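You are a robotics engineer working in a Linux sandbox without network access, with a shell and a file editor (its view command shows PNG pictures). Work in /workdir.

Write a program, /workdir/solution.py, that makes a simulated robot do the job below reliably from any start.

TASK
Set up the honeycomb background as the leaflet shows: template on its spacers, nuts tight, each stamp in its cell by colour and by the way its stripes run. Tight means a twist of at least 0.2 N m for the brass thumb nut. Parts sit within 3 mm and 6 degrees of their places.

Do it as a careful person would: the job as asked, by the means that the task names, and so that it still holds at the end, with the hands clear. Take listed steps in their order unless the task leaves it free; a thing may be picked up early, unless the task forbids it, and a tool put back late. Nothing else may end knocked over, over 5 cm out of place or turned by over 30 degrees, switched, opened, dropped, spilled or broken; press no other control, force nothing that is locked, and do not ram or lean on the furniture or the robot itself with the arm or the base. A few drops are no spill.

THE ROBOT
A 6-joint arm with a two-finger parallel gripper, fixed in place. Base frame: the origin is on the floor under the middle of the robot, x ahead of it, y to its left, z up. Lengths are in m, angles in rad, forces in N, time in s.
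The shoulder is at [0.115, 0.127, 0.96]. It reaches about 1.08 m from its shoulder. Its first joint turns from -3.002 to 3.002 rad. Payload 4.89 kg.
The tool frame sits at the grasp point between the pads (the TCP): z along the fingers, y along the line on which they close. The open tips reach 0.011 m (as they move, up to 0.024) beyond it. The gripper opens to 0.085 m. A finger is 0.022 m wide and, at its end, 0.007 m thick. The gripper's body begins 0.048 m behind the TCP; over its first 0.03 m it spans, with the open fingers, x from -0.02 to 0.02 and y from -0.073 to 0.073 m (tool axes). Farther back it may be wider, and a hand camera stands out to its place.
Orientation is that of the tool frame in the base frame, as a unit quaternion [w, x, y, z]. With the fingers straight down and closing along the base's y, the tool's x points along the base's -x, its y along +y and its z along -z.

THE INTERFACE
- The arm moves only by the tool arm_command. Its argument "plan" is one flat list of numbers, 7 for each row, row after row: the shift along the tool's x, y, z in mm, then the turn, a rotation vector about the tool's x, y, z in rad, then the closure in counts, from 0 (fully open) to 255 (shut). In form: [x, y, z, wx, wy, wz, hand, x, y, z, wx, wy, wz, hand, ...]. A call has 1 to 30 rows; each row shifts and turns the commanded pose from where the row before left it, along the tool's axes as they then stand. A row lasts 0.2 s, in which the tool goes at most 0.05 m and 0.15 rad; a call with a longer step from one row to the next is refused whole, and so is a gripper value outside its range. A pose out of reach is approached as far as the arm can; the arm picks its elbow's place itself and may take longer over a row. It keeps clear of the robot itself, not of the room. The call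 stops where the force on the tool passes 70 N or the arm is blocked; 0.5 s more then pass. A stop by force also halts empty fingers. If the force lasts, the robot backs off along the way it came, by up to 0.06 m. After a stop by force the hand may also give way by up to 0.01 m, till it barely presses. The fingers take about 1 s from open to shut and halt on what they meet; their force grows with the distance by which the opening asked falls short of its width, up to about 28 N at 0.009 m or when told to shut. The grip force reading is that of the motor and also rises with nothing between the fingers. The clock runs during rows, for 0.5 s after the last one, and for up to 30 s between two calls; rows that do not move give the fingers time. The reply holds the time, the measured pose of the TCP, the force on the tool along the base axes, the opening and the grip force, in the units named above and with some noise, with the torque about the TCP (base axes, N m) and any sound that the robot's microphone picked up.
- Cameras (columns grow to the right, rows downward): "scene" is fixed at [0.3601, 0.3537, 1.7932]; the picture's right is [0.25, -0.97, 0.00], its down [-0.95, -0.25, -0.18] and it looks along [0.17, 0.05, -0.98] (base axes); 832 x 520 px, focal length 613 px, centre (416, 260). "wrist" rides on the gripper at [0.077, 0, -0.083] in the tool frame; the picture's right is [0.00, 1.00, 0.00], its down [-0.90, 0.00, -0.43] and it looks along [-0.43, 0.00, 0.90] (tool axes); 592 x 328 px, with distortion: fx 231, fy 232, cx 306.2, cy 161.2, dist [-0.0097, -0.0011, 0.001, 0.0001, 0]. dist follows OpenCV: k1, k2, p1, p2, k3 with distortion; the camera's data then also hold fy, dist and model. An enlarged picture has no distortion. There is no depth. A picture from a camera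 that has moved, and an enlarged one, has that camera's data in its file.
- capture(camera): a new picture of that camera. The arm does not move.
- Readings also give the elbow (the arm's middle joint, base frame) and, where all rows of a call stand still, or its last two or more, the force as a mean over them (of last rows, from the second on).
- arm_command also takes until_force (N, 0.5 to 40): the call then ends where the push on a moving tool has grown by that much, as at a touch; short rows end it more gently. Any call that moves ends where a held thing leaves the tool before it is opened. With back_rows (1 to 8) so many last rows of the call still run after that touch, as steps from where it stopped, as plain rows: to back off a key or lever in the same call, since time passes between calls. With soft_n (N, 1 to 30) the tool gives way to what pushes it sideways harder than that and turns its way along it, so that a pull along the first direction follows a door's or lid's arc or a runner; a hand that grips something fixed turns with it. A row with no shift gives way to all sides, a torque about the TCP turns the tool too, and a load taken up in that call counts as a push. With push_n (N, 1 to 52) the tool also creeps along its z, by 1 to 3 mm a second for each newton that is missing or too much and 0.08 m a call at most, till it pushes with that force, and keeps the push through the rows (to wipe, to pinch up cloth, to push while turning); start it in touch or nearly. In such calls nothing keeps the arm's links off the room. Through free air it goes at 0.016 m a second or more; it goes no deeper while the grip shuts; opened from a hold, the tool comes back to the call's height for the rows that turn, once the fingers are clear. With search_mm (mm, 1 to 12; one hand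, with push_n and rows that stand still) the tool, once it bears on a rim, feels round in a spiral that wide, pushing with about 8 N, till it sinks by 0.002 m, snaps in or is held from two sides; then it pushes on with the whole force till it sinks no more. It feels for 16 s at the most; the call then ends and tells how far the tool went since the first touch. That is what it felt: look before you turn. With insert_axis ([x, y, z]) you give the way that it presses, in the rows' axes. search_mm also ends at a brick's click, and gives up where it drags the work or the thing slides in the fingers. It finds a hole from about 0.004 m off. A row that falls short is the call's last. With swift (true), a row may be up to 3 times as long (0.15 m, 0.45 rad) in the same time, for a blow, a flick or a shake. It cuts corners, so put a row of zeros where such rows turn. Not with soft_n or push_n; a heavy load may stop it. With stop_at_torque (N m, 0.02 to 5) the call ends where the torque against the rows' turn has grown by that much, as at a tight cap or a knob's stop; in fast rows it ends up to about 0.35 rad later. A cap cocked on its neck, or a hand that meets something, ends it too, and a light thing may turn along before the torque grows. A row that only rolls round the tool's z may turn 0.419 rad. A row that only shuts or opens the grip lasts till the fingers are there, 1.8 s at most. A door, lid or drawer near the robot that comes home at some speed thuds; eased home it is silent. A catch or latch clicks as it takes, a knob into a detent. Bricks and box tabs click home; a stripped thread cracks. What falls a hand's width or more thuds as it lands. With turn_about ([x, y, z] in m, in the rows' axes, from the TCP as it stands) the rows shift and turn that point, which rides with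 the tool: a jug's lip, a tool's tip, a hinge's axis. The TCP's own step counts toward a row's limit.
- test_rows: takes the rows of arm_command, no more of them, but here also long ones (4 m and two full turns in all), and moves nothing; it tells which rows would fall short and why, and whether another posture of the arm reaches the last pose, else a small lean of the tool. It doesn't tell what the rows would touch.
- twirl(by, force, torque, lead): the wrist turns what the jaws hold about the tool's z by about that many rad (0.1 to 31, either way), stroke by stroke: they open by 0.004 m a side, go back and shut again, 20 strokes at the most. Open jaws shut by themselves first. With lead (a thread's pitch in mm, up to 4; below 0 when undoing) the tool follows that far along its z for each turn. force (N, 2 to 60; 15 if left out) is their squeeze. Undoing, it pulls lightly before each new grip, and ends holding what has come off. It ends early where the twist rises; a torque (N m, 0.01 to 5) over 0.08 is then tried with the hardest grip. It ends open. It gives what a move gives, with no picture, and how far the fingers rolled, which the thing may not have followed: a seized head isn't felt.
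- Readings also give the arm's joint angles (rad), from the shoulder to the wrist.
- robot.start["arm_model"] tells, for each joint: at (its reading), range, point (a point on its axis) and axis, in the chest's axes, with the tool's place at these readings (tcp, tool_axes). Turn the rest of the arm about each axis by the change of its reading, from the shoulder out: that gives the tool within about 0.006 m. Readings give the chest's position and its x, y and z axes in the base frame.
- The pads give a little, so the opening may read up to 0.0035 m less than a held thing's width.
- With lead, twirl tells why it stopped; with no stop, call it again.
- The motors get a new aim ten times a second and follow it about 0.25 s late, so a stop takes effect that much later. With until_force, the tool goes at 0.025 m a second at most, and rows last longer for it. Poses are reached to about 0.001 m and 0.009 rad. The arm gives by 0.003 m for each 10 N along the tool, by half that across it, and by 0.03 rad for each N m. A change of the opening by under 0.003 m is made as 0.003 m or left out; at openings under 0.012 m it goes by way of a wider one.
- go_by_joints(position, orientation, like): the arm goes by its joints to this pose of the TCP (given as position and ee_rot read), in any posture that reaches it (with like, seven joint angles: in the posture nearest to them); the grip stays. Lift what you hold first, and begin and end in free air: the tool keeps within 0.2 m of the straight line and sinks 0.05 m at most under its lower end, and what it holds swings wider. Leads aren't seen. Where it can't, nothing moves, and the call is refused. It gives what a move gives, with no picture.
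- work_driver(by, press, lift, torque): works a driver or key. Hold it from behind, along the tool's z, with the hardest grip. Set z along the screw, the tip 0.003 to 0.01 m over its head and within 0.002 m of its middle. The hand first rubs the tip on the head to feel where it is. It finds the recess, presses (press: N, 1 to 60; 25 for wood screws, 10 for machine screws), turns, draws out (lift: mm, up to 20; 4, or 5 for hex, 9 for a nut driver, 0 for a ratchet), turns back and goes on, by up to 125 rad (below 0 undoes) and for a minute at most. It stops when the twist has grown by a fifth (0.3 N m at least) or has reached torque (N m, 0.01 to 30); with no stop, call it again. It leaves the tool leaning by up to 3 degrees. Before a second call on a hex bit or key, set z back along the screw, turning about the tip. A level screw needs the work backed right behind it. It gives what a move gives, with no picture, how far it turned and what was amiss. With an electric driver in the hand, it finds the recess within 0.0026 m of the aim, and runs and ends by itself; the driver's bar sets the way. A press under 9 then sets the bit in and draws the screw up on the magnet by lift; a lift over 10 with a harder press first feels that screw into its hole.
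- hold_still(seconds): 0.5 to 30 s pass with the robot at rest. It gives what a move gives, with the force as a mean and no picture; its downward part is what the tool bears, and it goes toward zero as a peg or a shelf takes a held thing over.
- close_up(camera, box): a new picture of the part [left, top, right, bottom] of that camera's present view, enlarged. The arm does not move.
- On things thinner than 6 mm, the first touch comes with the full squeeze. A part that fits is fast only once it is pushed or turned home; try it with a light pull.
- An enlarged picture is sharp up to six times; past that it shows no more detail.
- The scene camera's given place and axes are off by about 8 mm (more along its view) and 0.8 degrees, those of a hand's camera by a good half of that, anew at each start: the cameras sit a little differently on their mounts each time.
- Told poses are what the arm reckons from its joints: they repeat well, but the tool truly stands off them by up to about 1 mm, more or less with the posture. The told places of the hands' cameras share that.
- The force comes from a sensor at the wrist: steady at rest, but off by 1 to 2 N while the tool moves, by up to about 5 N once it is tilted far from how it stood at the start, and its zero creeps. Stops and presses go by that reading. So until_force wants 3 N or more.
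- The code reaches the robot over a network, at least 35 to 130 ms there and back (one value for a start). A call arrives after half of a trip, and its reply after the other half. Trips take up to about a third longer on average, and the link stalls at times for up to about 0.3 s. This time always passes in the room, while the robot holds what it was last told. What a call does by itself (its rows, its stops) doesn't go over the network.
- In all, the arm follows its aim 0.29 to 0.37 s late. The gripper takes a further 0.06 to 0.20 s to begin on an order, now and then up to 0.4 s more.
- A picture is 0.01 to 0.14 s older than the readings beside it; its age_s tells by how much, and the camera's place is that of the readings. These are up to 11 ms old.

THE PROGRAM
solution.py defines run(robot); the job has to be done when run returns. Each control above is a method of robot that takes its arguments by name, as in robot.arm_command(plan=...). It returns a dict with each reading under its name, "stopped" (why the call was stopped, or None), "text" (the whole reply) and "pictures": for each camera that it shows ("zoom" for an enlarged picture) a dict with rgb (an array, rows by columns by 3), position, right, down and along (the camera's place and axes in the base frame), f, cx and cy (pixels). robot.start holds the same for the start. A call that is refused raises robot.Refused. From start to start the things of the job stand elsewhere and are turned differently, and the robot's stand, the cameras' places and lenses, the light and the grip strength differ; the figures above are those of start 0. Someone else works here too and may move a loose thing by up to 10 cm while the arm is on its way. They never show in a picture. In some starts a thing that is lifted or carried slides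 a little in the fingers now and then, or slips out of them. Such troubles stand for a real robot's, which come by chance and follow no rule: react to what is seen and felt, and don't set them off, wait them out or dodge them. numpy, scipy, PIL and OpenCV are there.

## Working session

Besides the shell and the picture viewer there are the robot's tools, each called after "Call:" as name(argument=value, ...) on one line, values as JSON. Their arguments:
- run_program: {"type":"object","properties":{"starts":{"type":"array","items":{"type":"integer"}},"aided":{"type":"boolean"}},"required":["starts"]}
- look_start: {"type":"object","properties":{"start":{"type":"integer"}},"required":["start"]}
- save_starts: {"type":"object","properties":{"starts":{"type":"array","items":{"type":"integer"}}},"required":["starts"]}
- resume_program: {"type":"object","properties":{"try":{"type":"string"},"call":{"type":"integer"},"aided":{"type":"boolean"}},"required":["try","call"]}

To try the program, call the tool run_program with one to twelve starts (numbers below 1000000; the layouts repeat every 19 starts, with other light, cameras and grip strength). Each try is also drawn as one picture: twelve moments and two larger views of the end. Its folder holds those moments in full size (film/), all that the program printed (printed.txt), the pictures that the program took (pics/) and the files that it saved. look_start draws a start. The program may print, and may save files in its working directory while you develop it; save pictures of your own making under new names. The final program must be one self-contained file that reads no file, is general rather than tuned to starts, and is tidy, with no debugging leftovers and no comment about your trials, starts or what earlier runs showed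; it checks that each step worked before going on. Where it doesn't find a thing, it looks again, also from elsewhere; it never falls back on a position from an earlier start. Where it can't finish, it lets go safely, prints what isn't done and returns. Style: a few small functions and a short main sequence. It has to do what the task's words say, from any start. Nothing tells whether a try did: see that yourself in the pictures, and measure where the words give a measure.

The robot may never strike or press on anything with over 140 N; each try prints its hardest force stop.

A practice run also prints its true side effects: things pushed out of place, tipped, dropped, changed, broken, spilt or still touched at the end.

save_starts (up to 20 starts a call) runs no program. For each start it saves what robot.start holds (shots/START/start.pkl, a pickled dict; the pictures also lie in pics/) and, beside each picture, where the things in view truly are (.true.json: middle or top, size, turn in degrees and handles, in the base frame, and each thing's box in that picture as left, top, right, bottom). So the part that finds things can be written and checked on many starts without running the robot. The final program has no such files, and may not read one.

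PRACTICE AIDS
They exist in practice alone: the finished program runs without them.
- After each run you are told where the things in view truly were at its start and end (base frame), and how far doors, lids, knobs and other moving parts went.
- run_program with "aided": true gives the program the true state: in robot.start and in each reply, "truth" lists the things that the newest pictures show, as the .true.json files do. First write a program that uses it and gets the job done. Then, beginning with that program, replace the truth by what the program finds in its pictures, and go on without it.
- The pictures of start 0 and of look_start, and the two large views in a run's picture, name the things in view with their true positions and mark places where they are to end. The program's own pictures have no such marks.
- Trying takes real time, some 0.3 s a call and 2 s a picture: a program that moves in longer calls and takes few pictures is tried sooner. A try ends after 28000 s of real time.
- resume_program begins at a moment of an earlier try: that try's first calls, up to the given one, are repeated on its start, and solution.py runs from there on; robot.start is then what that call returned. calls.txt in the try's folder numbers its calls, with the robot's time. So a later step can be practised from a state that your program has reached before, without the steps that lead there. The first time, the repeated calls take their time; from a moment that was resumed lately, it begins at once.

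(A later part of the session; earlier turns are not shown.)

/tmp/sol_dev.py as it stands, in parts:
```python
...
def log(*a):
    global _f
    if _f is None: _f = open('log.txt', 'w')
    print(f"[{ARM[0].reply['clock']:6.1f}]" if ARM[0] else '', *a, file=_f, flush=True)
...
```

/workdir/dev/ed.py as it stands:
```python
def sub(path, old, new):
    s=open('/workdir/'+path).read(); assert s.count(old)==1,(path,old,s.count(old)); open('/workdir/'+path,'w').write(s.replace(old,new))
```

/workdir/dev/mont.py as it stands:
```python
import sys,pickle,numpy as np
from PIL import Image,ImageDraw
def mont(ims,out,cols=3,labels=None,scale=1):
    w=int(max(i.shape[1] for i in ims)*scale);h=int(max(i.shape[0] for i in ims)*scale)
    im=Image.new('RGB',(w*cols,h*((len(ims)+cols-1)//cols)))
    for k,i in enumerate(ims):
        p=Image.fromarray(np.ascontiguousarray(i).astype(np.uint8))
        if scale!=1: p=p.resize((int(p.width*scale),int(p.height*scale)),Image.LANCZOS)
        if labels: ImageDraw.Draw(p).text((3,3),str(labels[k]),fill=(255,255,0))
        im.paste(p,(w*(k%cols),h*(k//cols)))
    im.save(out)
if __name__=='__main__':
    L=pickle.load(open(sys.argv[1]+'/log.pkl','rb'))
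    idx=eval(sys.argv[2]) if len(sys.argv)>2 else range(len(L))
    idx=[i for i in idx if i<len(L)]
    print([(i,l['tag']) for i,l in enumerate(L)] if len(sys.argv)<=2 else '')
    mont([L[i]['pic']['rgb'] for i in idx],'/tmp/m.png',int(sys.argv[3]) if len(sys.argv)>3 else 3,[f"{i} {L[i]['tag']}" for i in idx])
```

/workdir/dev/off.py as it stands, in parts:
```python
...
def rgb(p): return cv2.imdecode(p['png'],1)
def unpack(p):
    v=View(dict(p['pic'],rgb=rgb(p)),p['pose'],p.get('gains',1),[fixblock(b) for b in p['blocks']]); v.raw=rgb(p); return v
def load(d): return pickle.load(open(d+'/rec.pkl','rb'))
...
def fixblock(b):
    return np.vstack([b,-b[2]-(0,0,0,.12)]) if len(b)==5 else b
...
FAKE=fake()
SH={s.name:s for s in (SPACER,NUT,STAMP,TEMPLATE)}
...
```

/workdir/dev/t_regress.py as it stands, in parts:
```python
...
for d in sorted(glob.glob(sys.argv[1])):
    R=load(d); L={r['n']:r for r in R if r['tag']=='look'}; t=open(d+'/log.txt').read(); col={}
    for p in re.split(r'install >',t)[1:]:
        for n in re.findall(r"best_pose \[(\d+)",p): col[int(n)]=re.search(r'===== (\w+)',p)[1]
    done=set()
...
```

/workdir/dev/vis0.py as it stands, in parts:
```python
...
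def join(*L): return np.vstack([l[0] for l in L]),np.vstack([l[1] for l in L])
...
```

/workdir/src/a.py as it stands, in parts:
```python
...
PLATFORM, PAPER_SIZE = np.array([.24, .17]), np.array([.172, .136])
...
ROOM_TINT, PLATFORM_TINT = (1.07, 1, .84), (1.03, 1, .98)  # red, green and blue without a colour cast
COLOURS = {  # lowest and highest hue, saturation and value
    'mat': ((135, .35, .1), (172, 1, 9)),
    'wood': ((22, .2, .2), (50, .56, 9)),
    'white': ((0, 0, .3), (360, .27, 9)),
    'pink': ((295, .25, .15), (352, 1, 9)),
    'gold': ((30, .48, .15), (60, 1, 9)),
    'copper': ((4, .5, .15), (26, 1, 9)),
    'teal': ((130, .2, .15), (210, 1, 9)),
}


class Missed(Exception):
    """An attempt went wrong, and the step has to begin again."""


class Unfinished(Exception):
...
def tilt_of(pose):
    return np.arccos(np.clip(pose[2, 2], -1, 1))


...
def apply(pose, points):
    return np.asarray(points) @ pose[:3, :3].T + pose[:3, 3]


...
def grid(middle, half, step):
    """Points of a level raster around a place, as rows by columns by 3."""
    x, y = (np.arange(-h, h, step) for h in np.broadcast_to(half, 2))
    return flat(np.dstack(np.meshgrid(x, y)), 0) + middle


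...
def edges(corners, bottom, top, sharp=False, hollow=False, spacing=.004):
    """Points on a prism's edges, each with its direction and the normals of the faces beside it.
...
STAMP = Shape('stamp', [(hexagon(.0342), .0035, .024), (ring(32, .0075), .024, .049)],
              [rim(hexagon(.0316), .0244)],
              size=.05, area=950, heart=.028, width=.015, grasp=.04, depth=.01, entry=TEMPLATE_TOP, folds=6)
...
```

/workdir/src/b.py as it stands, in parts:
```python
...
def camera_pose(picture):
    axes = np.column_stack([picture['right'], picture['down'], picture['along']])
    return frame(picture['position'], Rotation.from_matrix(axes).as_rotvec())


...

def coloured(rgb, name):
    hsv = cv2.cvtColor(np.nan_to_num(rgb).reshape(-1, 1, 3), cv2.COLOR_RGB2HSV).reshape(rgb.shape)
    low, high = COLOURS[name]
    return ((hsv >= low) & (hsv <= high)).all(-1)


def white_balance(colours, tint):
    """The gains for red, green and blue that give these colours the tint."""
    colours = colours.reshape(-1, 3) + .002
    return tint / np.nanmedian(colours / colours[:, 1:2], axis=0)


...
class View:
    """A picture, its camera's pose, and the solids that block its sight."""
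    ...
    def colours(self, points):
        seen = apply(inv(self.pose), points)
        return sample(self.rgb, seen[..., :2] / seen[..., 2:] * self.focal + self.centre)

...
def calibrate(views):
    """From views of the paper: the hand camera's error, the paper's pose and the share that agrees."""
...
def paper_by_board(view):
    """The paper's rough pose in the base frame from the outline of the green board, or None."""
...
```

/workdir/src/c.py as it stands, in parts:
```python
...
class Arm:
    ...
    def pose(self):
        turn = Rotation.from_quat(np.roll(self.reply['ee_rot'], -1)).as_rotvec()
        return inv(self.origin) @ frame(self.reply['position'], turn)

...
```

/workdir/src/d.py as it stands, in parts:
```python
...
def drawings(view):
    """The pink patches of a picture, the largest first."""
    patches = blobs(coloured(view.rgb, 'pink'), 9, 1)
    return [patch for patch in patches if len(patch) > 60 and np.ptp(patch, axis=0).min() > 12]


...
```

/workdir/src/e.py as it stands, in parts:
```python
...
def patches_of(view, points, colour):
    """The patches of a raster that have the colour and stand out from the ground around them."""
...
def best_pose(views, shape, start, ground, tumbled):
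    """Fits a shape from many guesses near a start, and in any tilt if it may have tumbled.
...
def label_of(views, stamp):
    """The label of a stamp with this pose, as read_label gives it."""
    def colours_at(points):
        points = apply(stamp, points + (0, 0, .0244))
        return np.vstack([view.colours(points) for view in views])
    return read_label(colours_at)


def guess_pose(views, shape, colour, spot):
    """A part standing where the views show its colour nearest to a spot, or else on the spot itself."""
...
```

View /tmp/m.png

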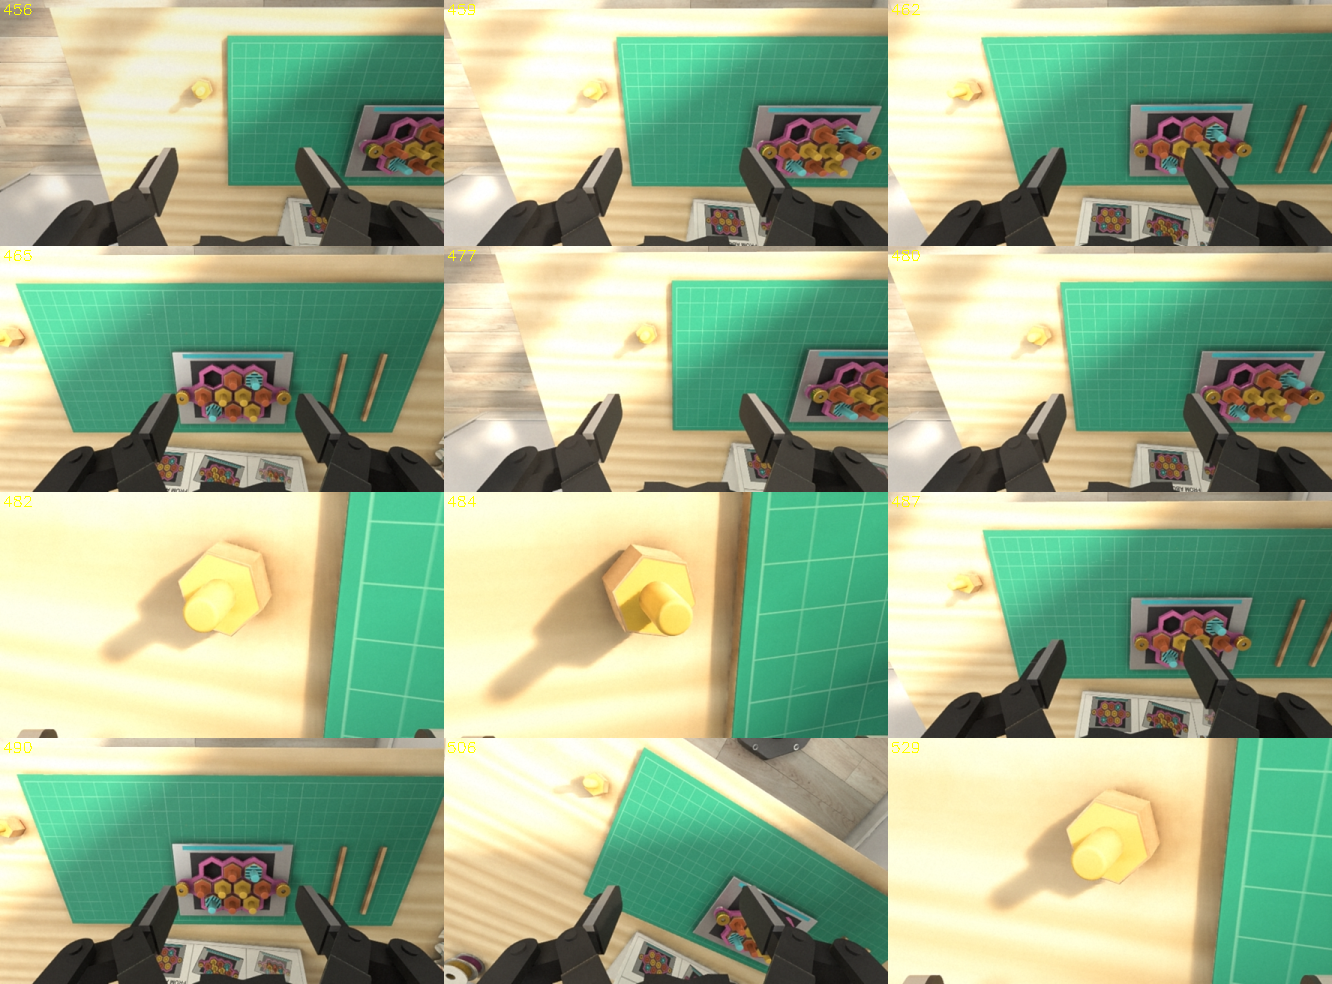

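```bash
cd /workdir; cat > dev/replay.py <<'EOF'
# views from the pictures of a clean run
exec(open('/workdir/dev/off.py').read())
import json,os
def pics(d):
    out={}
    for f in sorted(glob.glob(d+'/pics/*.png')):
        n=os.path.basename(f)[:-4]; out[n]=dict(json.load(open(f[:-3]+'json')),rgb=cv2.imread(f)[...,::-1].copy())
    return out
def setup(P):
    s=P['000_scene']; Z=[p for n,p in P.items() if 'zoom' in n]
    O=paper_by_board(View(s,camera_pose(s),white_balance(s['rgb']/255,ROOM_TINT)))
    g=white_balance(View(Z[0],inv(O)@camera_pose(Z[0]),1).colours(grid(0,PLATFORM/2,.003)),PLATFORM_TINT)
    p=paper_by_board(View(Z[1],camera_pose(Z[1]),g)); O=O if p is None else p
    e,paper,share=calibrate([View(z,inv(O)@camera_pose(z),g) for z in Z[2:10]]); O=O@paper
    def view(n):
        p=P[f'{n:03d}_zoom']; v=View(p,inv(O)@camera_pose(p)@e,g,FAKE.blocks); v.raw=p['rgb']; return v
    return view,O,g,share
EOF
cat > /tmp/t10.py <<'EOF'
exec(open('/workdir/dev/replay.py').read())
P=pics('runs/034_start400'); view,O,g,share=setup(P); print(g,share)
spot=apply(inv(O),(.762,.213,.765)); print(spot)
for ns in ((482,484),(529,531)):
    V=[view(n) for n in ns]; ground=FAKE.relief.clip(max=0)
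    gp=guess_pose(V,STAMP,'gold',spot); pose,sh=best_pose(V,STAMP,gp,ground,True); print(gp[:3,3]*1000,pose[:3,3]*1000,tilt_of(pose),sh)
    body=apply(pose,.8*STAMP.edges[:,0]+(0,0,.2*STAMP.heart))
    for v in V:
        c=v.colours(body); h=cv2.cvtColor(c.reshape(-1,1,3),cv2.COLOR_RGB2HSV)[:,0]
        print(coloured(c,'gold').mean().round(2),'rgb',np.median(c,0),'h',np.percentile(h[:,0],(10,50,90)),'s',np.percentile(h[:,1],(10,50,90)), 'label',label_of([v],pose))
for n in (456,459,462,506):
    v=view(n); c=v.colours(grid(spot,.01,.001)).reshape(-1,3); w=v.colours(grid(spot+(0.02,-.04,0),.01,.001)).reshape(-1,3); h=cv2.cvtColor(c.reshape(-1,1,3),cv2.COLOR_RGB2HSV)[:,0]
    print(n,np.median(c,0),np.median(h,0),'wood',np.median(w,0), 'raw max',v.raw.reshape(-1,3).max(0),(v.raw>=254).mean((0,1)))
# how often are pictures overexposed
import re
rows=[]
for f in glob.glob('/workdir/runs/0[23]*/pics'):
    z=sorted(glob.glob(f+'/*_zoom.png'))
    if len(z)>20: rows.append((round(float((cv2.imread(z[0])[...,2]>=250).mean()),3),f.split('/')[-2]))
rows.sort(reverse=True); print(len(rows),rows[:14])
EOF
OMP_NUM_THREADS=1 python3 /tmp/t10.py
```

```text
[1.01 1.   1.03] 0.9486525
[ 0.44 -0.12  0.  ]
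[ 438.81 -115.97  -23.01] [ 438.78 -115.36  -20.24] 0.011127427192722307 0.678182147160887
0.08 rgb [1.   0.99 0.6 ] h [54.06 58.23 59.08] s [0.32 0.4  0.47] label ('gold', np.float64(0.3719806763285024), 1.0471975511965976)
0.72 rgb [1.   0.88 0.42] h [37.07 47.63 58.54] s [0.37 0.58 0.72] label ('gold', np.float64(0.6956521739130435), 1.0471975511965976)
[ 438.81 -115.97  -23.01] [ 438.73 -115.16  -20.31] 0.010619031275516359 0.6718301916663442
0.12 rgb [1.   0.96 0.58] h [50.06 53.54 57.55] s [0.34 0.42 0.49] label ('gold', np.float64(0.41545893719806765), 0)
0.68 rgb [1.   0.92 0.44] h [37.27 51.45 59.09] s [0.35 0.56 0.72] label ('gold', np.float64(0.5603864734299517), 0)
456 [0.95 0.91 0.57] [52.99  0.4   0.95] wood [0.95 0.94 0.87] raw max [252 245 235] [0. 0. 0.]
459 [1.   1.   0.64] [58.1   0.36  1.  ] wood [1.   1.   1.01] raw max [255 255 255] [0.24 0.17 0.01]
462 [1.   0.98 0.58] [56.68  0.42  1.  ] wood [1.   1.   0.98] raw max [255 255 255] [0.18 0.14 0.  ]
506 [1.   0.99 0.61] [57.44  0.39  1.  ] wood [1.   1.   0.98] raw max [255 255 254] [0.18 0.14 0.  ]
74 [(0.132, '034_start401'), (0.038, '033_start120'), (0.024, '034_start402'), (0.019, '028_start256'), (0.019, '024_start235'), (0.018, '034_start409'), (0.012, '022_start209'), (0.008, '029_start267'), (0.007, '028_start216'), (0.007, '022_start216'), (0.002, '022_start220'), (0.001, '034_start400'), (0.0, '034_start408'), (0.0, '034_start407')]
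```

```bash
cd /workdir; cat > /tmp/t11.py <<'EOF'
import cv2,numpy as np,glob,re,os
rows=[]
for d in glob.glob('/workdir/runs/0[23]*'):
    z=sorted(glob.glob(d+'/pics/*_zoom.png'))
    if len(z)<40: continue
    best=[]
    for f in z[12:]:
        im=cv2.imread(f); h=cv2.cvtColor(im,cv2.COLOR_BGR2HSV)
        m=(im[...,2]>=245)&(h[...,1]>120)
        best.append((m.mean(),f))
    rows.append(sorted(best,reverse=True)[:3])
rows.sort(reverse=True)
print([(round(r[0][0],3),r[0][1].split('/')[3]) for r in rows[:14]])
ims=[]
for r in rows[:6]:
    for m,f in r:
        im=cv2.resize(cv2.imread(f),(444,246),interpolation=cv2.INTER_AREA)[:, 42:402]; im=cv2.resize(im,(220,150),interpolation=cv2.INTER_AREA); cv2.putText(im,f.split('/')[3][9:]+' '+os.path.basename(f)[:3],(2,12),0,.4,(0,0,255),1); ims.append(im)
cv2.imwrite('/tmp/m.png',np.vstack([np.hstack(ims[i:i+6]) for i in range(0,18,6)]))
EOF
OMP_NUM_THREADS=1 python3 /tmp/t11.py
```

```text
[(np.float64(0.134), '034_start401'), (np.float64(0.079), '022_start220'), (np.float64(0.077), '028_start250'), (np.float64(0.06), '022_start209'), (np.float64(0.055), '029_start267'), (np.float64(0.049), '034_start402'), (np.float64(0.042), '029_start268'), (np.float64(0.036), '020_start191'), (np.float64(0.035), '029_start282'), (np.float64(0.035), '028_start256'), (np.float64(0.034), '029_start279'), (np.float64(0.032), '034_start409'), (np.float64(0.032), '022_start226'), (np.float64(0.03), '033_start120')]
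```

View /tmp/m.png

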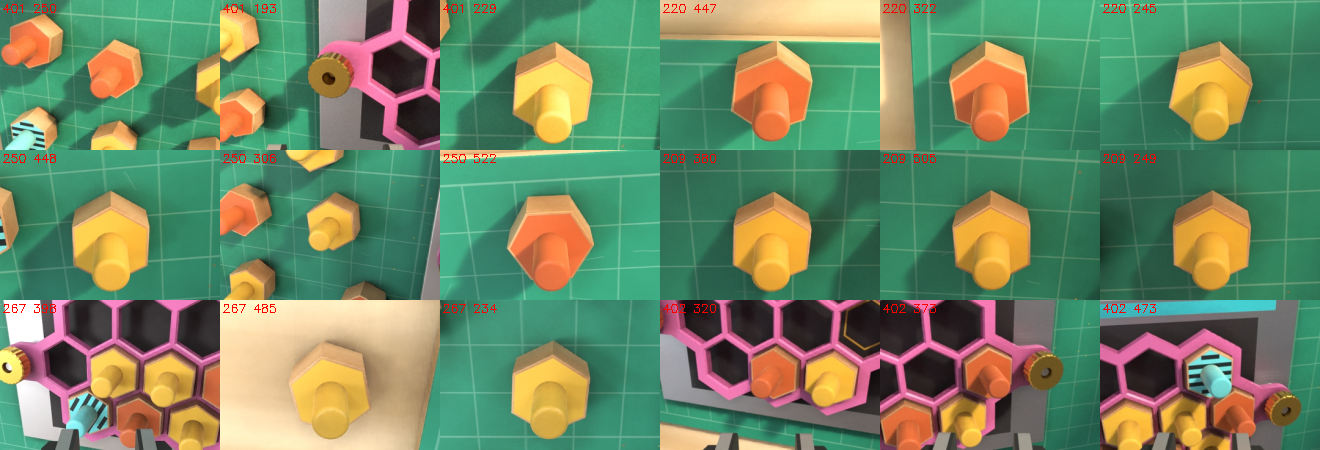

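```bash
cd /workdir; cat > /tmp/t12.py <<'EOF'
import cv2,numpy as np,glob
runs=['034_start400','034_start401','022_start220','028_start250','022_start209','029_start267','034_start402','029_start268','033_start120','034_start409']
bands=[(150,190),(200,235),(240,249),(250,255)]
H=np.zeros((len(bands),256,256))
for r in runs:
    for f in sorted(glob.glob(f'/workdir/runs/{r}/pics/*_zoom.png'))[12:]:
        im=cv2.GaussianBlur(cv2.imread(f),(0,0),1.2); gr=cv2.morphologyEx(im,cv2.MORPH_GRADIENT,np.ones((5,5))).max(2)<10
        p=im[gr].astype(float)
        for k,(a,b) in enumerate(bands):
            q=p[(p[:,2]>=a)&(p[:,2]<=b)&(p[:,2]>=p[:,1]-3)]
            H[k]+=np.histogram2d(q[:,0]/q[:,2],q[:,1]/q[:,2],256,[[0,1.02],[0,1.02]])[0]
ims=[]
for k,h in enumerate(H):
    h=cv2.GaussianBlur(h,(0,0),.8); im=cv2.applyColorMap(np.uint8(np.log1p(h)/np.log1p(h.max())*255),cv2.COLORMAP_INFERNO)[::-1]; im=cv2.resize(im,(330,330))
    for t in np.arange(.2,1.01,.2):
        u=int(t/1.02*330); cv2.line(im,(u,0),(u,330),(90,90,90)); cv2.line(im,(0,330-u),(330,330-u),(90,90,90))
    cv2.putText(im,f'R {bands[k]}  x=G/R y=B/R',(2,24),0,.45,(255,255,255),1); ims.append(im)
z=[f for f in sorted(glob.glob('/workdir/runs/034_start400/pics/*_zoom.png')) if 180<int(f.split('/')[-1][:3])<440]
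z.sort(key=lambda f:-(cv2.imread(f)[...,2]>=250).mean())
row=[cv2.resize(cv2.imread(f),(440,244),interpolation=cv2.INTER_AREA) for f in z[:3]]
cv2.imwrite('/tmp/m.png',np.vstack([np.hstack(ims),np.hstack(row)]))
EOF
OMP_NUM_THREADS=1 python3 /tmp/t12.py
```

```text
(no output)
```

View /tmp/m.png

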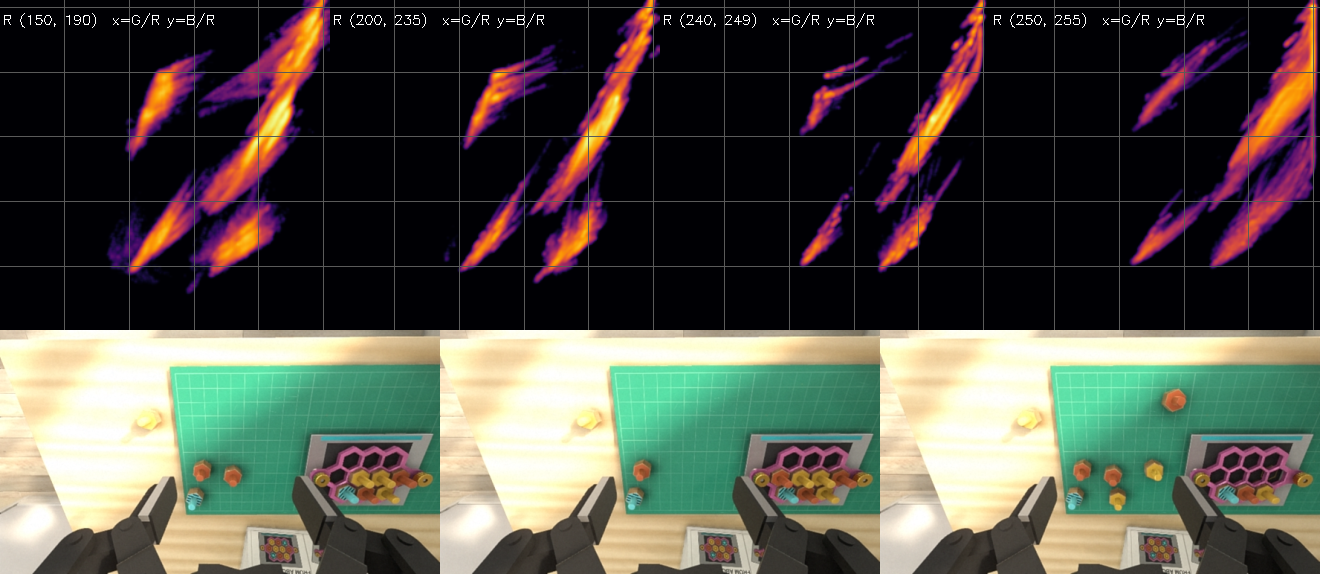

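```bash
cd /workdir; cat > dev/t_glare.py <<'EOF'
exec(open('/workdir/dev/off.py').read())
import re,os,collections
def cases():
    out=[]
    for d in sorted(glob.glob('runs/02[89]*')+glob.glob('runs/033*')):
        R=load(d); L={r['n']:r for r in R if r['tag']=='look'}
        names=re.findall(r'===== (\w+) ',open(d+'/log.txt').read()); t=[float(x) for x in re.findall(r'\[ *([\d.]+)\] install >',open(d+'/log.txt').read())]
        seen=collections.Counter()
        for r in R:
            if r['tag']=='relief':
                c=names[np.searchsorted(t,L[r['ns'][0]]['clock'])-1]; key=(c,r['shape'],r['pose'][2,3]<-.017); seen[key]+=1
                if seen[key]<=1 and norm(r['pose'][:2,3])>.12: out.append((d[-12:],c,r['shape'],r['pose'],[L[n]['view'] for n in r['ns']]))
    return out
if not os.path.exists('/tmp/glare.pkl'): pickle.dump(cases(),open('/tmp/glare.pkl','wb'))
C=pickle.load(open('/tmp/glare.pkl','rb'))
def bright(p,k):
    im=np.uint8((rgb(p)*k).clip(0,255)); return View(dict(p['pic'],rgb=im),p['pose'],p.get('gains',1),[fixblock(b) for b in p['blocks']])
def level(p):
    im=np.float32(rgb(p)/255); m=im[coloured(im,'mat')]; return np.median(m[:,1]) if len(m)>500 else None
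for target in [float(a) for a in sys.argv[1:]]:
    T=collections.defaultdict(list)
    for d,c,s,pose,P in C:
        S=SH[s]; lv=[level(p) or level(P[2]) for p in P]; V=[bright(p,target/l if target else 1) for p,l in zip(P,lv)]
        body=apply(pose,.8*S.edges[:,0]+(0,0,.2*S.heart)); heart=apply(pose,(0,0,S.heart))
        f=lambda c:min(coloured(v.colours(body),c).mean() for v in V[:2])
        pts=grid(heart,.06+S.size/2,.001)
        def area(c): return max([len(p)/S.area for p in patches_of(V[2],pts,c) if norm((p.mean(0)-heart)[:2])<.015+S.size/5],default=0)
        o={'gold':'copper','copper':'gold'}.get(c) if S is STAMP else None
        lab=label_of(V[:2],pose)[:2] if S is STAMP else (c,1)
        T[(c,s[:5],'table' if pose[2,3]<-.017 else 'mat')].append((f(c)>.35,.2<area(c)<3,lab[0]==c and lab[1]>.45,o is not None and f(o)>.35,f(c),f(o) if o else 0))
    print('mat level',target)
    for k,v in sorted(T.items()): v=np.array(v,float); print(f'  {" ".join(k):20} n {len(v):2} filled {v[:,0].sum():2.0f} patch {v[:,1].sum():2.0f} label {v[:,2].sum():2.0f} WRONG {v[:,3].sum():2.0f}   min f {v[:,4].min():.2f} max wrong {v[:,5].max():.2f}')
EOF
OMP_NUM_THREADS=1 python3 dev/t_glare.py 0 .75 .9
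python3 - <<'EOF'
import cv2,numpy as np
for n in (482,484,529): im=cv2.imread(f'/workdir/runs/034_start400/pics/{n}_zoom.png'); print(n,np.median(im[:,-30:].reshape(-1,3),0)[::-1]/255)
im=cv2.imread('/workdir/runs/034_start400/pics/459_zoom.png'); print(np.median(im[60:80,245:275].reshape(-1,3),0)[::-1]/255,np.median(im[180:220,330:380].reshape(-1,3),0)[::-1]/255)
EOF
```

```text
mat level 0.0
  copper stamp mat     n 27 filled 27 patch 27 label 27 WRONG  0   min f 0.93 max wrong 0.03
  gold stamp mat       n 27 filled 27 patch 27 label 27 WRONG  0   min f 0.95 max wrong 0.00
  gold stamp table     n 12 filled 12 patch 12 label 12 WRONG  0   min f 0.94 max wrong 0.00
  gold thumb mat       n 26 filled 26 patch 26 label 26 WRONG  0   min f 0.77 max wrong 0.00
  gold thumb table     n  3 filled  3 patch  3 label  3 WRONG  0   min f 0.93 max wrong 0.00
  pink templ mat       n 27 filled 27 patch 27 label 27 WRONG  0   min f 0.48 max wrong 0.00
  teal stamp mat       n 27 filled 27 patch 27 label 27 WRONG  0   min f 0.90 max wrong 0.00
  white space mat      n 27 filled 27 patch 27 label 27 WRONG  0   min f 0.85 max wrong 0.00
  white space table    n  2 filled  2 patch  2 label  2 WRONG  0   min f 0.94 max wrong 0.00
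482 [0.2745098  0.75686275 0.55686275]
484 [0.22745098 0.61568627 0.45098039]
529 [0.2627451  0.72941176 0.5372549 ]
[0.37647059 0.89411765 0.67058824] [0.21568627 0.56078431 0.43137255]Traceback (most recent call last):
  File "/workdir/dev/t_glare.py", line 23, in <module>
    S=SH[s]; lv=[level(p) or level(P[2]) for p in P]; V=[bright(p,target/l if target else 1) for p,l in zip(P,lv)]
                                                                  ~~~~~~^~
TypeError: unsupported operand type(s) for /: 'float' and 'NoneType'
```

```bash
cd /workdir; sed -i "s|im=np.float32(rgb(p)/255); m=im|im=np.float32(rgb(p)/255*p.get('gains',1)); m=im|; s|level(p) or level(P\[2\]) for|level(p) or level(P[2]) or .5 for|" dev/t_glare.py; OMP_NUM_THREADS=1 python3 dev/t_glare.py .75 .9
```

```text
mat level 0.75
  copper stamp mat     n 27 filled 24 patch 26 label 25 WRONG  0   min f 0.01 max wrong 0.26
  gold stamp mat       n 27 filled 24 patch 27 label 24 WRONG  0   min f 0.10 max wrong 0.00
  gold stamp table     n 12 filled 11 patch 12 label 11 WRONG  0   min f 0.04 max wrong 0.00
  gold thumb mat       n 26 filled 26 patch 23 label 26 WRONG  0   min f 0.73 max wrong 0.00
  gold thumb table     n  3 filled  3 patch  1 label  3 WRONG  0   min f 0.94 max wrong 0.00
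  pink templ mat       n 27 filled 24 patch 27 label 27 WRONG  0   min f 0.30 max wrong 0.00
  teal stamp mat       n 27 filled 27 patch 27 label 27 WRONG  0   min f 0.67 max wrong 0.00
  white space mat      n 27 filled 26 patch 26 label 27 WRONG  0   min f 0.11 max wrong 0.00
  white space table    n  2 filled  2 patch  2 label  2 WRONG  0   min f 0.94 max wrong 0.00
mat level 0.9
  copper stamp mat     n 27 filled 15 patch 25 label 14 WRONG  3   min f 0.00 max wrong 0.54
  gold stamp mat       n 27 filled 24 patch 25 label 23 WRONG  0   min f 0.00 max wrong 0.04
  gold stamp table     n 12 filled 11 patch 12 label 11 WRONG  0   min f 0.00 max wrong 0.00
  gold thumb mat       n 26 filled 23 patch 21 label 26 WRONG  0   min f 0.02 max wrong 0.00
  gold thumb table     n  3 filled  3 patch  1 label  3 WRONG  0   min f 0.95 max wrong 0.00
  pink templ mat       n 27 filled  0 patch 25 label 27 WRONG  0   min f 0.17 max wrong 0.00
  teal stamp mat       n 27 filled 24 patch 26 label 24 WRONG  0   min f 0.05 max wrong 0.00
  white space mat      n 27 filled 26 patch 23 label 27 WRONG  0   min f 0.11 max wrong 0.00
  white space table    n  2 filled  2 patch  2 label  2 WRONG  0   min f 0.94 max wrong 0.00
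```

```bash
cd /workdir; cat > /tmp/e11.py <<'EOF'
exec(open('/workdir/dev/ed.py').read())
sub('src/a.py', """    'teal': ((130, .2, .15), (210, 1, 9)),
}
""", """    'teal': ((130, .2, .15), (210, 1, 9)),
}
IN_GLARE = {  # where red may be clipped: lowest and highest green less blue, and blue, as shares of red
    'pink': ((-1, 0), (-.08, 2)),
    'gold': ((.31, 0), (1, 2)),
    'copper': ((.08, 0), (.3, .5)),
}
""")
sub('src/b.py', """def coloured(rgb, name):
    hsv = cv2.cvtColor(np.nan_to_num(rgb).reshape(-1, 1, 3), cv2.COLOR_RGB2HSV).reshape(rgb.shape)
    low, high = COLOURS[name]
    return ((hsv >= low) & (hsv <= high)).all(-1)
""", """def within(values, low, high):
    return ((values >= low) & (values <= high)).all(-1)


def coloured(rgb, name):
    hsv = cv2.cvtColor(np.nan_to_num(rgb).reshape(-1, 1, 3), cv2.COLOR_RGB2HSV).reshape(rgb.shape)
    mask, glare = within(hsv, *COLOURS[name]), rgb[..., 0] > .85
    if name in IN_GLARE:
        red, green, blue = rgb[glare].T
        mask[glare] = within(np.c_[(green - blue) / red, blue / red], *IN_GLARE[name])
    return mask
""")
EOF
python3 /tmp/e11.py; OMP_NUM_THREADS=1 python3 dev/t_glare.py 0 .65 .75 .9; sed -i '/^# how often/,$d' /tmp/t10.py; OMP_NUM_THREADS=1 python3 /tmp/t10.py | sed -n 3,8p | cut -c1-60
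```

```text
mat level 0.0
  copper stamp mat     n 27 filled 27 patch 27 label 27 WRONG  0   min f 0.93 max wrong 0.03
  gold stamp mat       n 27 filled 27 patch 27 label 27 WRONG  0   min f 0.95 max wrong 0.00
  gold stamp table     n 12 filled 12 patch 12 label 12 WRONG  0   min f 0.94 max wrong 0.01
  gold thumb mat       n 26 filled 26 patch 26 label 26 WRONG  0   min f 0.77 max wrong 0.00
  gold thumb table     n  3 filled  3 patch  3 label  3 WRONG  0   min f 0.93 max wrong 0.00
  pink templ mat       n 27 filled 27 patch 27 label 27 WRONG  0   min f 0.48 max wrong 0.00
  teal stamp mat       n 27 filled 27 patch 27 label 27 WRONG  0   min f 0.90 max wrong 0.00
  white space mat      n 27 filled 27 patch 27 label 27 WRONG  0   min f 0.85 max wrong 0.00
  white space table    n  2 filled  2 patch  2 label  2 WRONG  0   min f 0.94 max wrong 0.00
mat level 0.65
  copper stamp mat     n 27 filled 27 patch 27 label 27 WRONG  0   min f 0.87 max wrong 0.04
  gold stamp mat       n 27 filled 27 patch 27 label 27 WRONG  0   min f 0.95 max wrong 0.01
  gold stamp table     n 12 filled 12 patch 12 label 12 WRONG  0   min f 0.94 max wrong 0.01
  gold thumb mat       n 26 filled 26 patch 26 label 26 WRONG  0   min f 0.76 max wrong 0.00
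  gold thumb table     n  3 filled  3 patch  3 label  3 WRONG  0   min f 0.94 max wrong 0.00
  pink templ mat       n 27 filled 27 patch 27 label 27 WRONG  0   min f 0.47 max wrong 0.00
  teal stamp mat       n 27 filled 27 patch 27 label 27 WRONG  0   min f 0.88 max wrong 0.00
  white space mat      n 27 filled 26 patch 26 label 27 WRONG  0   min f 0.14 max wrong 0.00
  white space table    n  2 filled  2 patch  2 label  2 WRONG  0   min f 0.94 max wrong 0.00
mat level 0.75
  copper stamp mat     n 27 filled 26 patch 27 label 27 WRONG  0   min f 0.26 max wrong 0.32
  gold stamp mat       n 27 filled 27 patch 27 label 27 WRONG  0   min f 0.93 max wrong 0.03
  gold stamp table     n 12 filled 12 patch 12 label 12 WRONG  0   min f 0.94 max wrong 0.01
  gold thumb mat       n 26 filled 26 patch 26 label 26 WRONG  0   min f 0.76 max wrong 0.00
  gold thumb table     n  3 filled  3 patch  2 label  3 WRONG  0   min f 0.94 max wrong 0.00
  pink templ mat       n 27 filled 26 patch 27 label 27 WRONG  0   min f 0.34 max wrong 0.00
  teal stamp mat       n 27 filled 27 patch 27 label 27 WRONG  0   min f 0.67 max wrong 0.00
  white space mat      n 27 filled 26 patch 26 label 27 WRONG  0   min f 0.11 max wrong 0.00
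  white space table    n  2 filled  2 patch  2 label  2 WRONG  0   min f 0.94 max wrong 0.00
mat level 0.9
  copper stamp mat     n 27 filled 23 patch 25 label 23 WRONG  2   min f 0.00 max wrong 0.59
  gold stamp mat       n 27 filled 27 patch 27 label 27 WRONG  0   min f 0.70 max wrong 0.08
  gold stamp table     n 12 filled 12 patch 12 label 12 WRONG  0   min f 0.93 max wrong 0.02
  gold thumb mat       n 26 filled 26 patch 24 label 26 WRONG  0   min f 0.75 max wrong 0.00
  gold thumb table     n  3 filled  3 patch  2 label  3 WRONG  0   min f 0.95 max wrong 0.00
  pink templ mat       n 27 filled 26 patch 26 label 27 WRONG  0   min f 0.17 max wrong 0.00
  teal stamp mat       n 27 filled 24 patch 26 label 24 WRONG  0   min f 0.05 max wrong 0.00
  white space mat      n 27 filled 26 patch 23 label 27 WRONG  0   min f 0.11 max wrong 0.00
  white space table    n  2 filled  2 patch  2 label  2 WRONG  0   min f 0.94 max wrong 0.00
[ 438.81 -115.97  -23.01] [ 438.78 -115.36  -20.24] 0.011127
0.85 rgb [1.   0.99 0.6 ] h [54.06 58.23 59.08] s [0.32 0.4 
0.94 rgb [1.   0.88 0.42] h [37.07 47.63 58.54] s [0.37 0.58
[ 438.81 -115.97  -23.01] [ 438.73 -115.16  -20.31] 0.010619
0.91 rgb [1.   0.96 0.58] h [50.06 53.54 57.55] s [0.34 0.42
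0.91 rgb [1.   0.92 0.44] h [37.27 51.45 59.09] s [0.35 0.56
```

```bash
cd /workdir; cat > /tmp/e12.py <<'EOF'
exec(open('/workdir/dev/ed.py').read())
sub('src/a.py', """IN_GLARE = {  # where red may be clipped: lowest and highest green less blue, and blue, as shares of red
    'pink': ((-1, 0), (-.08, 2)),
    'gold': ((.31, 0), (1, 2)),
    'copper': ((.08, 0), (.3, .5)),
}
""", """IN_GLARE = {  # where red may be clipped: lowest and highest green, and green less blue, as shares of red
    'pink': ((0, -1), (.85, -.08)),
    'gold': ((0, .31), (1.2, 1)),
    'copper': ((0, .08), (.74, .3)),
}
""")
sub('src/b.py', "within(np.c_[(green - blue) / red, blue / red], *IN_GLARE[name])", "within(np.c_[green / red, (green - blue) / red], *IN_GLARE[name])")
EOF
python3 /tmp/e12.py; OMP_NUM_THREADS=1 python3 dev/t_glare.py 0 .75 .9 | grep -E "level|copper|pink|gold st"
cat > /tmp/t13.py <<'EOF'
exec(open('/workdir/dev/off.py').read())
import collections
D=pickle.load(open('/tmp/first.pkl','rb')); G0=dict(IN_GLARE)
def read(L,k,blue=1):
    g=white_balance(unpack(L[0]).colours(grid(0,PLATFORM/2,.003)),PLATFORM_TINT)*(1,1,blue); p=L[10]
    im=rgb(p); k=k and k/np.percentile(im[...,1]/255,80) or 1
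    v=View(dict(p['pic'],rgb=np.uint8((im*k).clip(0,255))),p['pose'],g)
    for score,labels in (read_drawing(v,f) for f in drawings(v)):
        if score>.45 and min(s for _,s,_ in labels)>.4: return ''.join(c[0]+(str(round(np.degrees(h))) if c=='teal' else '') for c,_,h in labels)
print(np.percentile([np.percentile(rgb(L[10])[...,1]/255,80) for s,L in D.items() if s!=266],(0,50,100)))
for k,b in ((0,1),(.95,1.12),(1.3,1)):
    for name,G in (('new',G0),('old',{})):
        IN_GLARE.clear(); IN_GLARE.update(G); print(k,b,name,collections.Counter(read(L,k,b) for s,L in list(D.items())[::2] if s!=266))
EOF
OMP_NUM_THREADS=1 python3 /tmp/t13.py
```

```text
mat level 0.0
  copper stamp mat     n 27 filled 27 patch 27 label 27 WRONG  0   min f 0.93 max wrong 0.03
  gold stamp mat       n 27 filled 27 patch 27 label 27 WRONG  0   min f 0.95 max wrong 0.00
  gold stamp table     n 12 filled 12 patch 12 label 12 WRONG  0   min f 0.94 max wrong 0.00
  pink templ mat       n 27 filled 27 patch 27 label 27 WRONG  0   min f 0.48 max wrong 0.00
mat level 0.75
  copper stamp mat     n 27 filled 26 patch 27 label 27 WRONG  0   min f 0.25 max wrong 0.32
  gold stamp mat       n 27 filled 27 patch 27 label 27 WRONG  0   min f 0.93 max wrong 0.02
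  gold stamp table     n 12 filled 12 patch 12 label 12 WRONG  0   min f 0.94 max wrong 0.00
  pink templ mat       n 27 filled 26 patch 27 label 27 WRONG  0   min f 0.34 max wrong 0.00
mat level 0.9
  copper stamp mat     n 27 filled 22 patch 25 label 23 WRONG  2   min f 0.00 max wrong 0.59
  gold stamp mat       n 27 filled 27 patch 27 label 27 WRONG  0   min f 0.70 max wrong 0.05
  gold stamp table     n 12 filled 12 patch 12 label 12 WRONG  0   min f 0.93 max wrong 0.00
  pink templ mat       n 27 filled 23 patch 26 label 27 WRONG  0   min f 0.17 max wrong 0.00
[0.56 0.74 0.95]
0 1 new Counter({None: 22, 'gct60cggct0cg': 11})
0 1 old Counter({None: 22, 'gct60cggct0cg': 11})
0.95 1.12 new Counter({None: 22, 'gct60cggct0cg': 11})
0.95 1.12 old Counter({None: 22, 'gct60cggct0cg': 11})
1.3 1 new Counter({None: 22, 'gct60cggct0cg': 11})
1.3 1 old Counter({None: 22, 'gct60cggct0cg': 11})
```

```bash
cd /workdir; cat src/*.py > solution.py; awk 'length>120{print FILENAME": "FNR}' solution.py; python3 -c "import solution" && md5sum solution.py && cp solution.py dev/clean_v2.py; rm -rf __pycache__
```

```text
08de1a9ef9c0fa92d4c6c9a66bf8a6e4  solution.py
```

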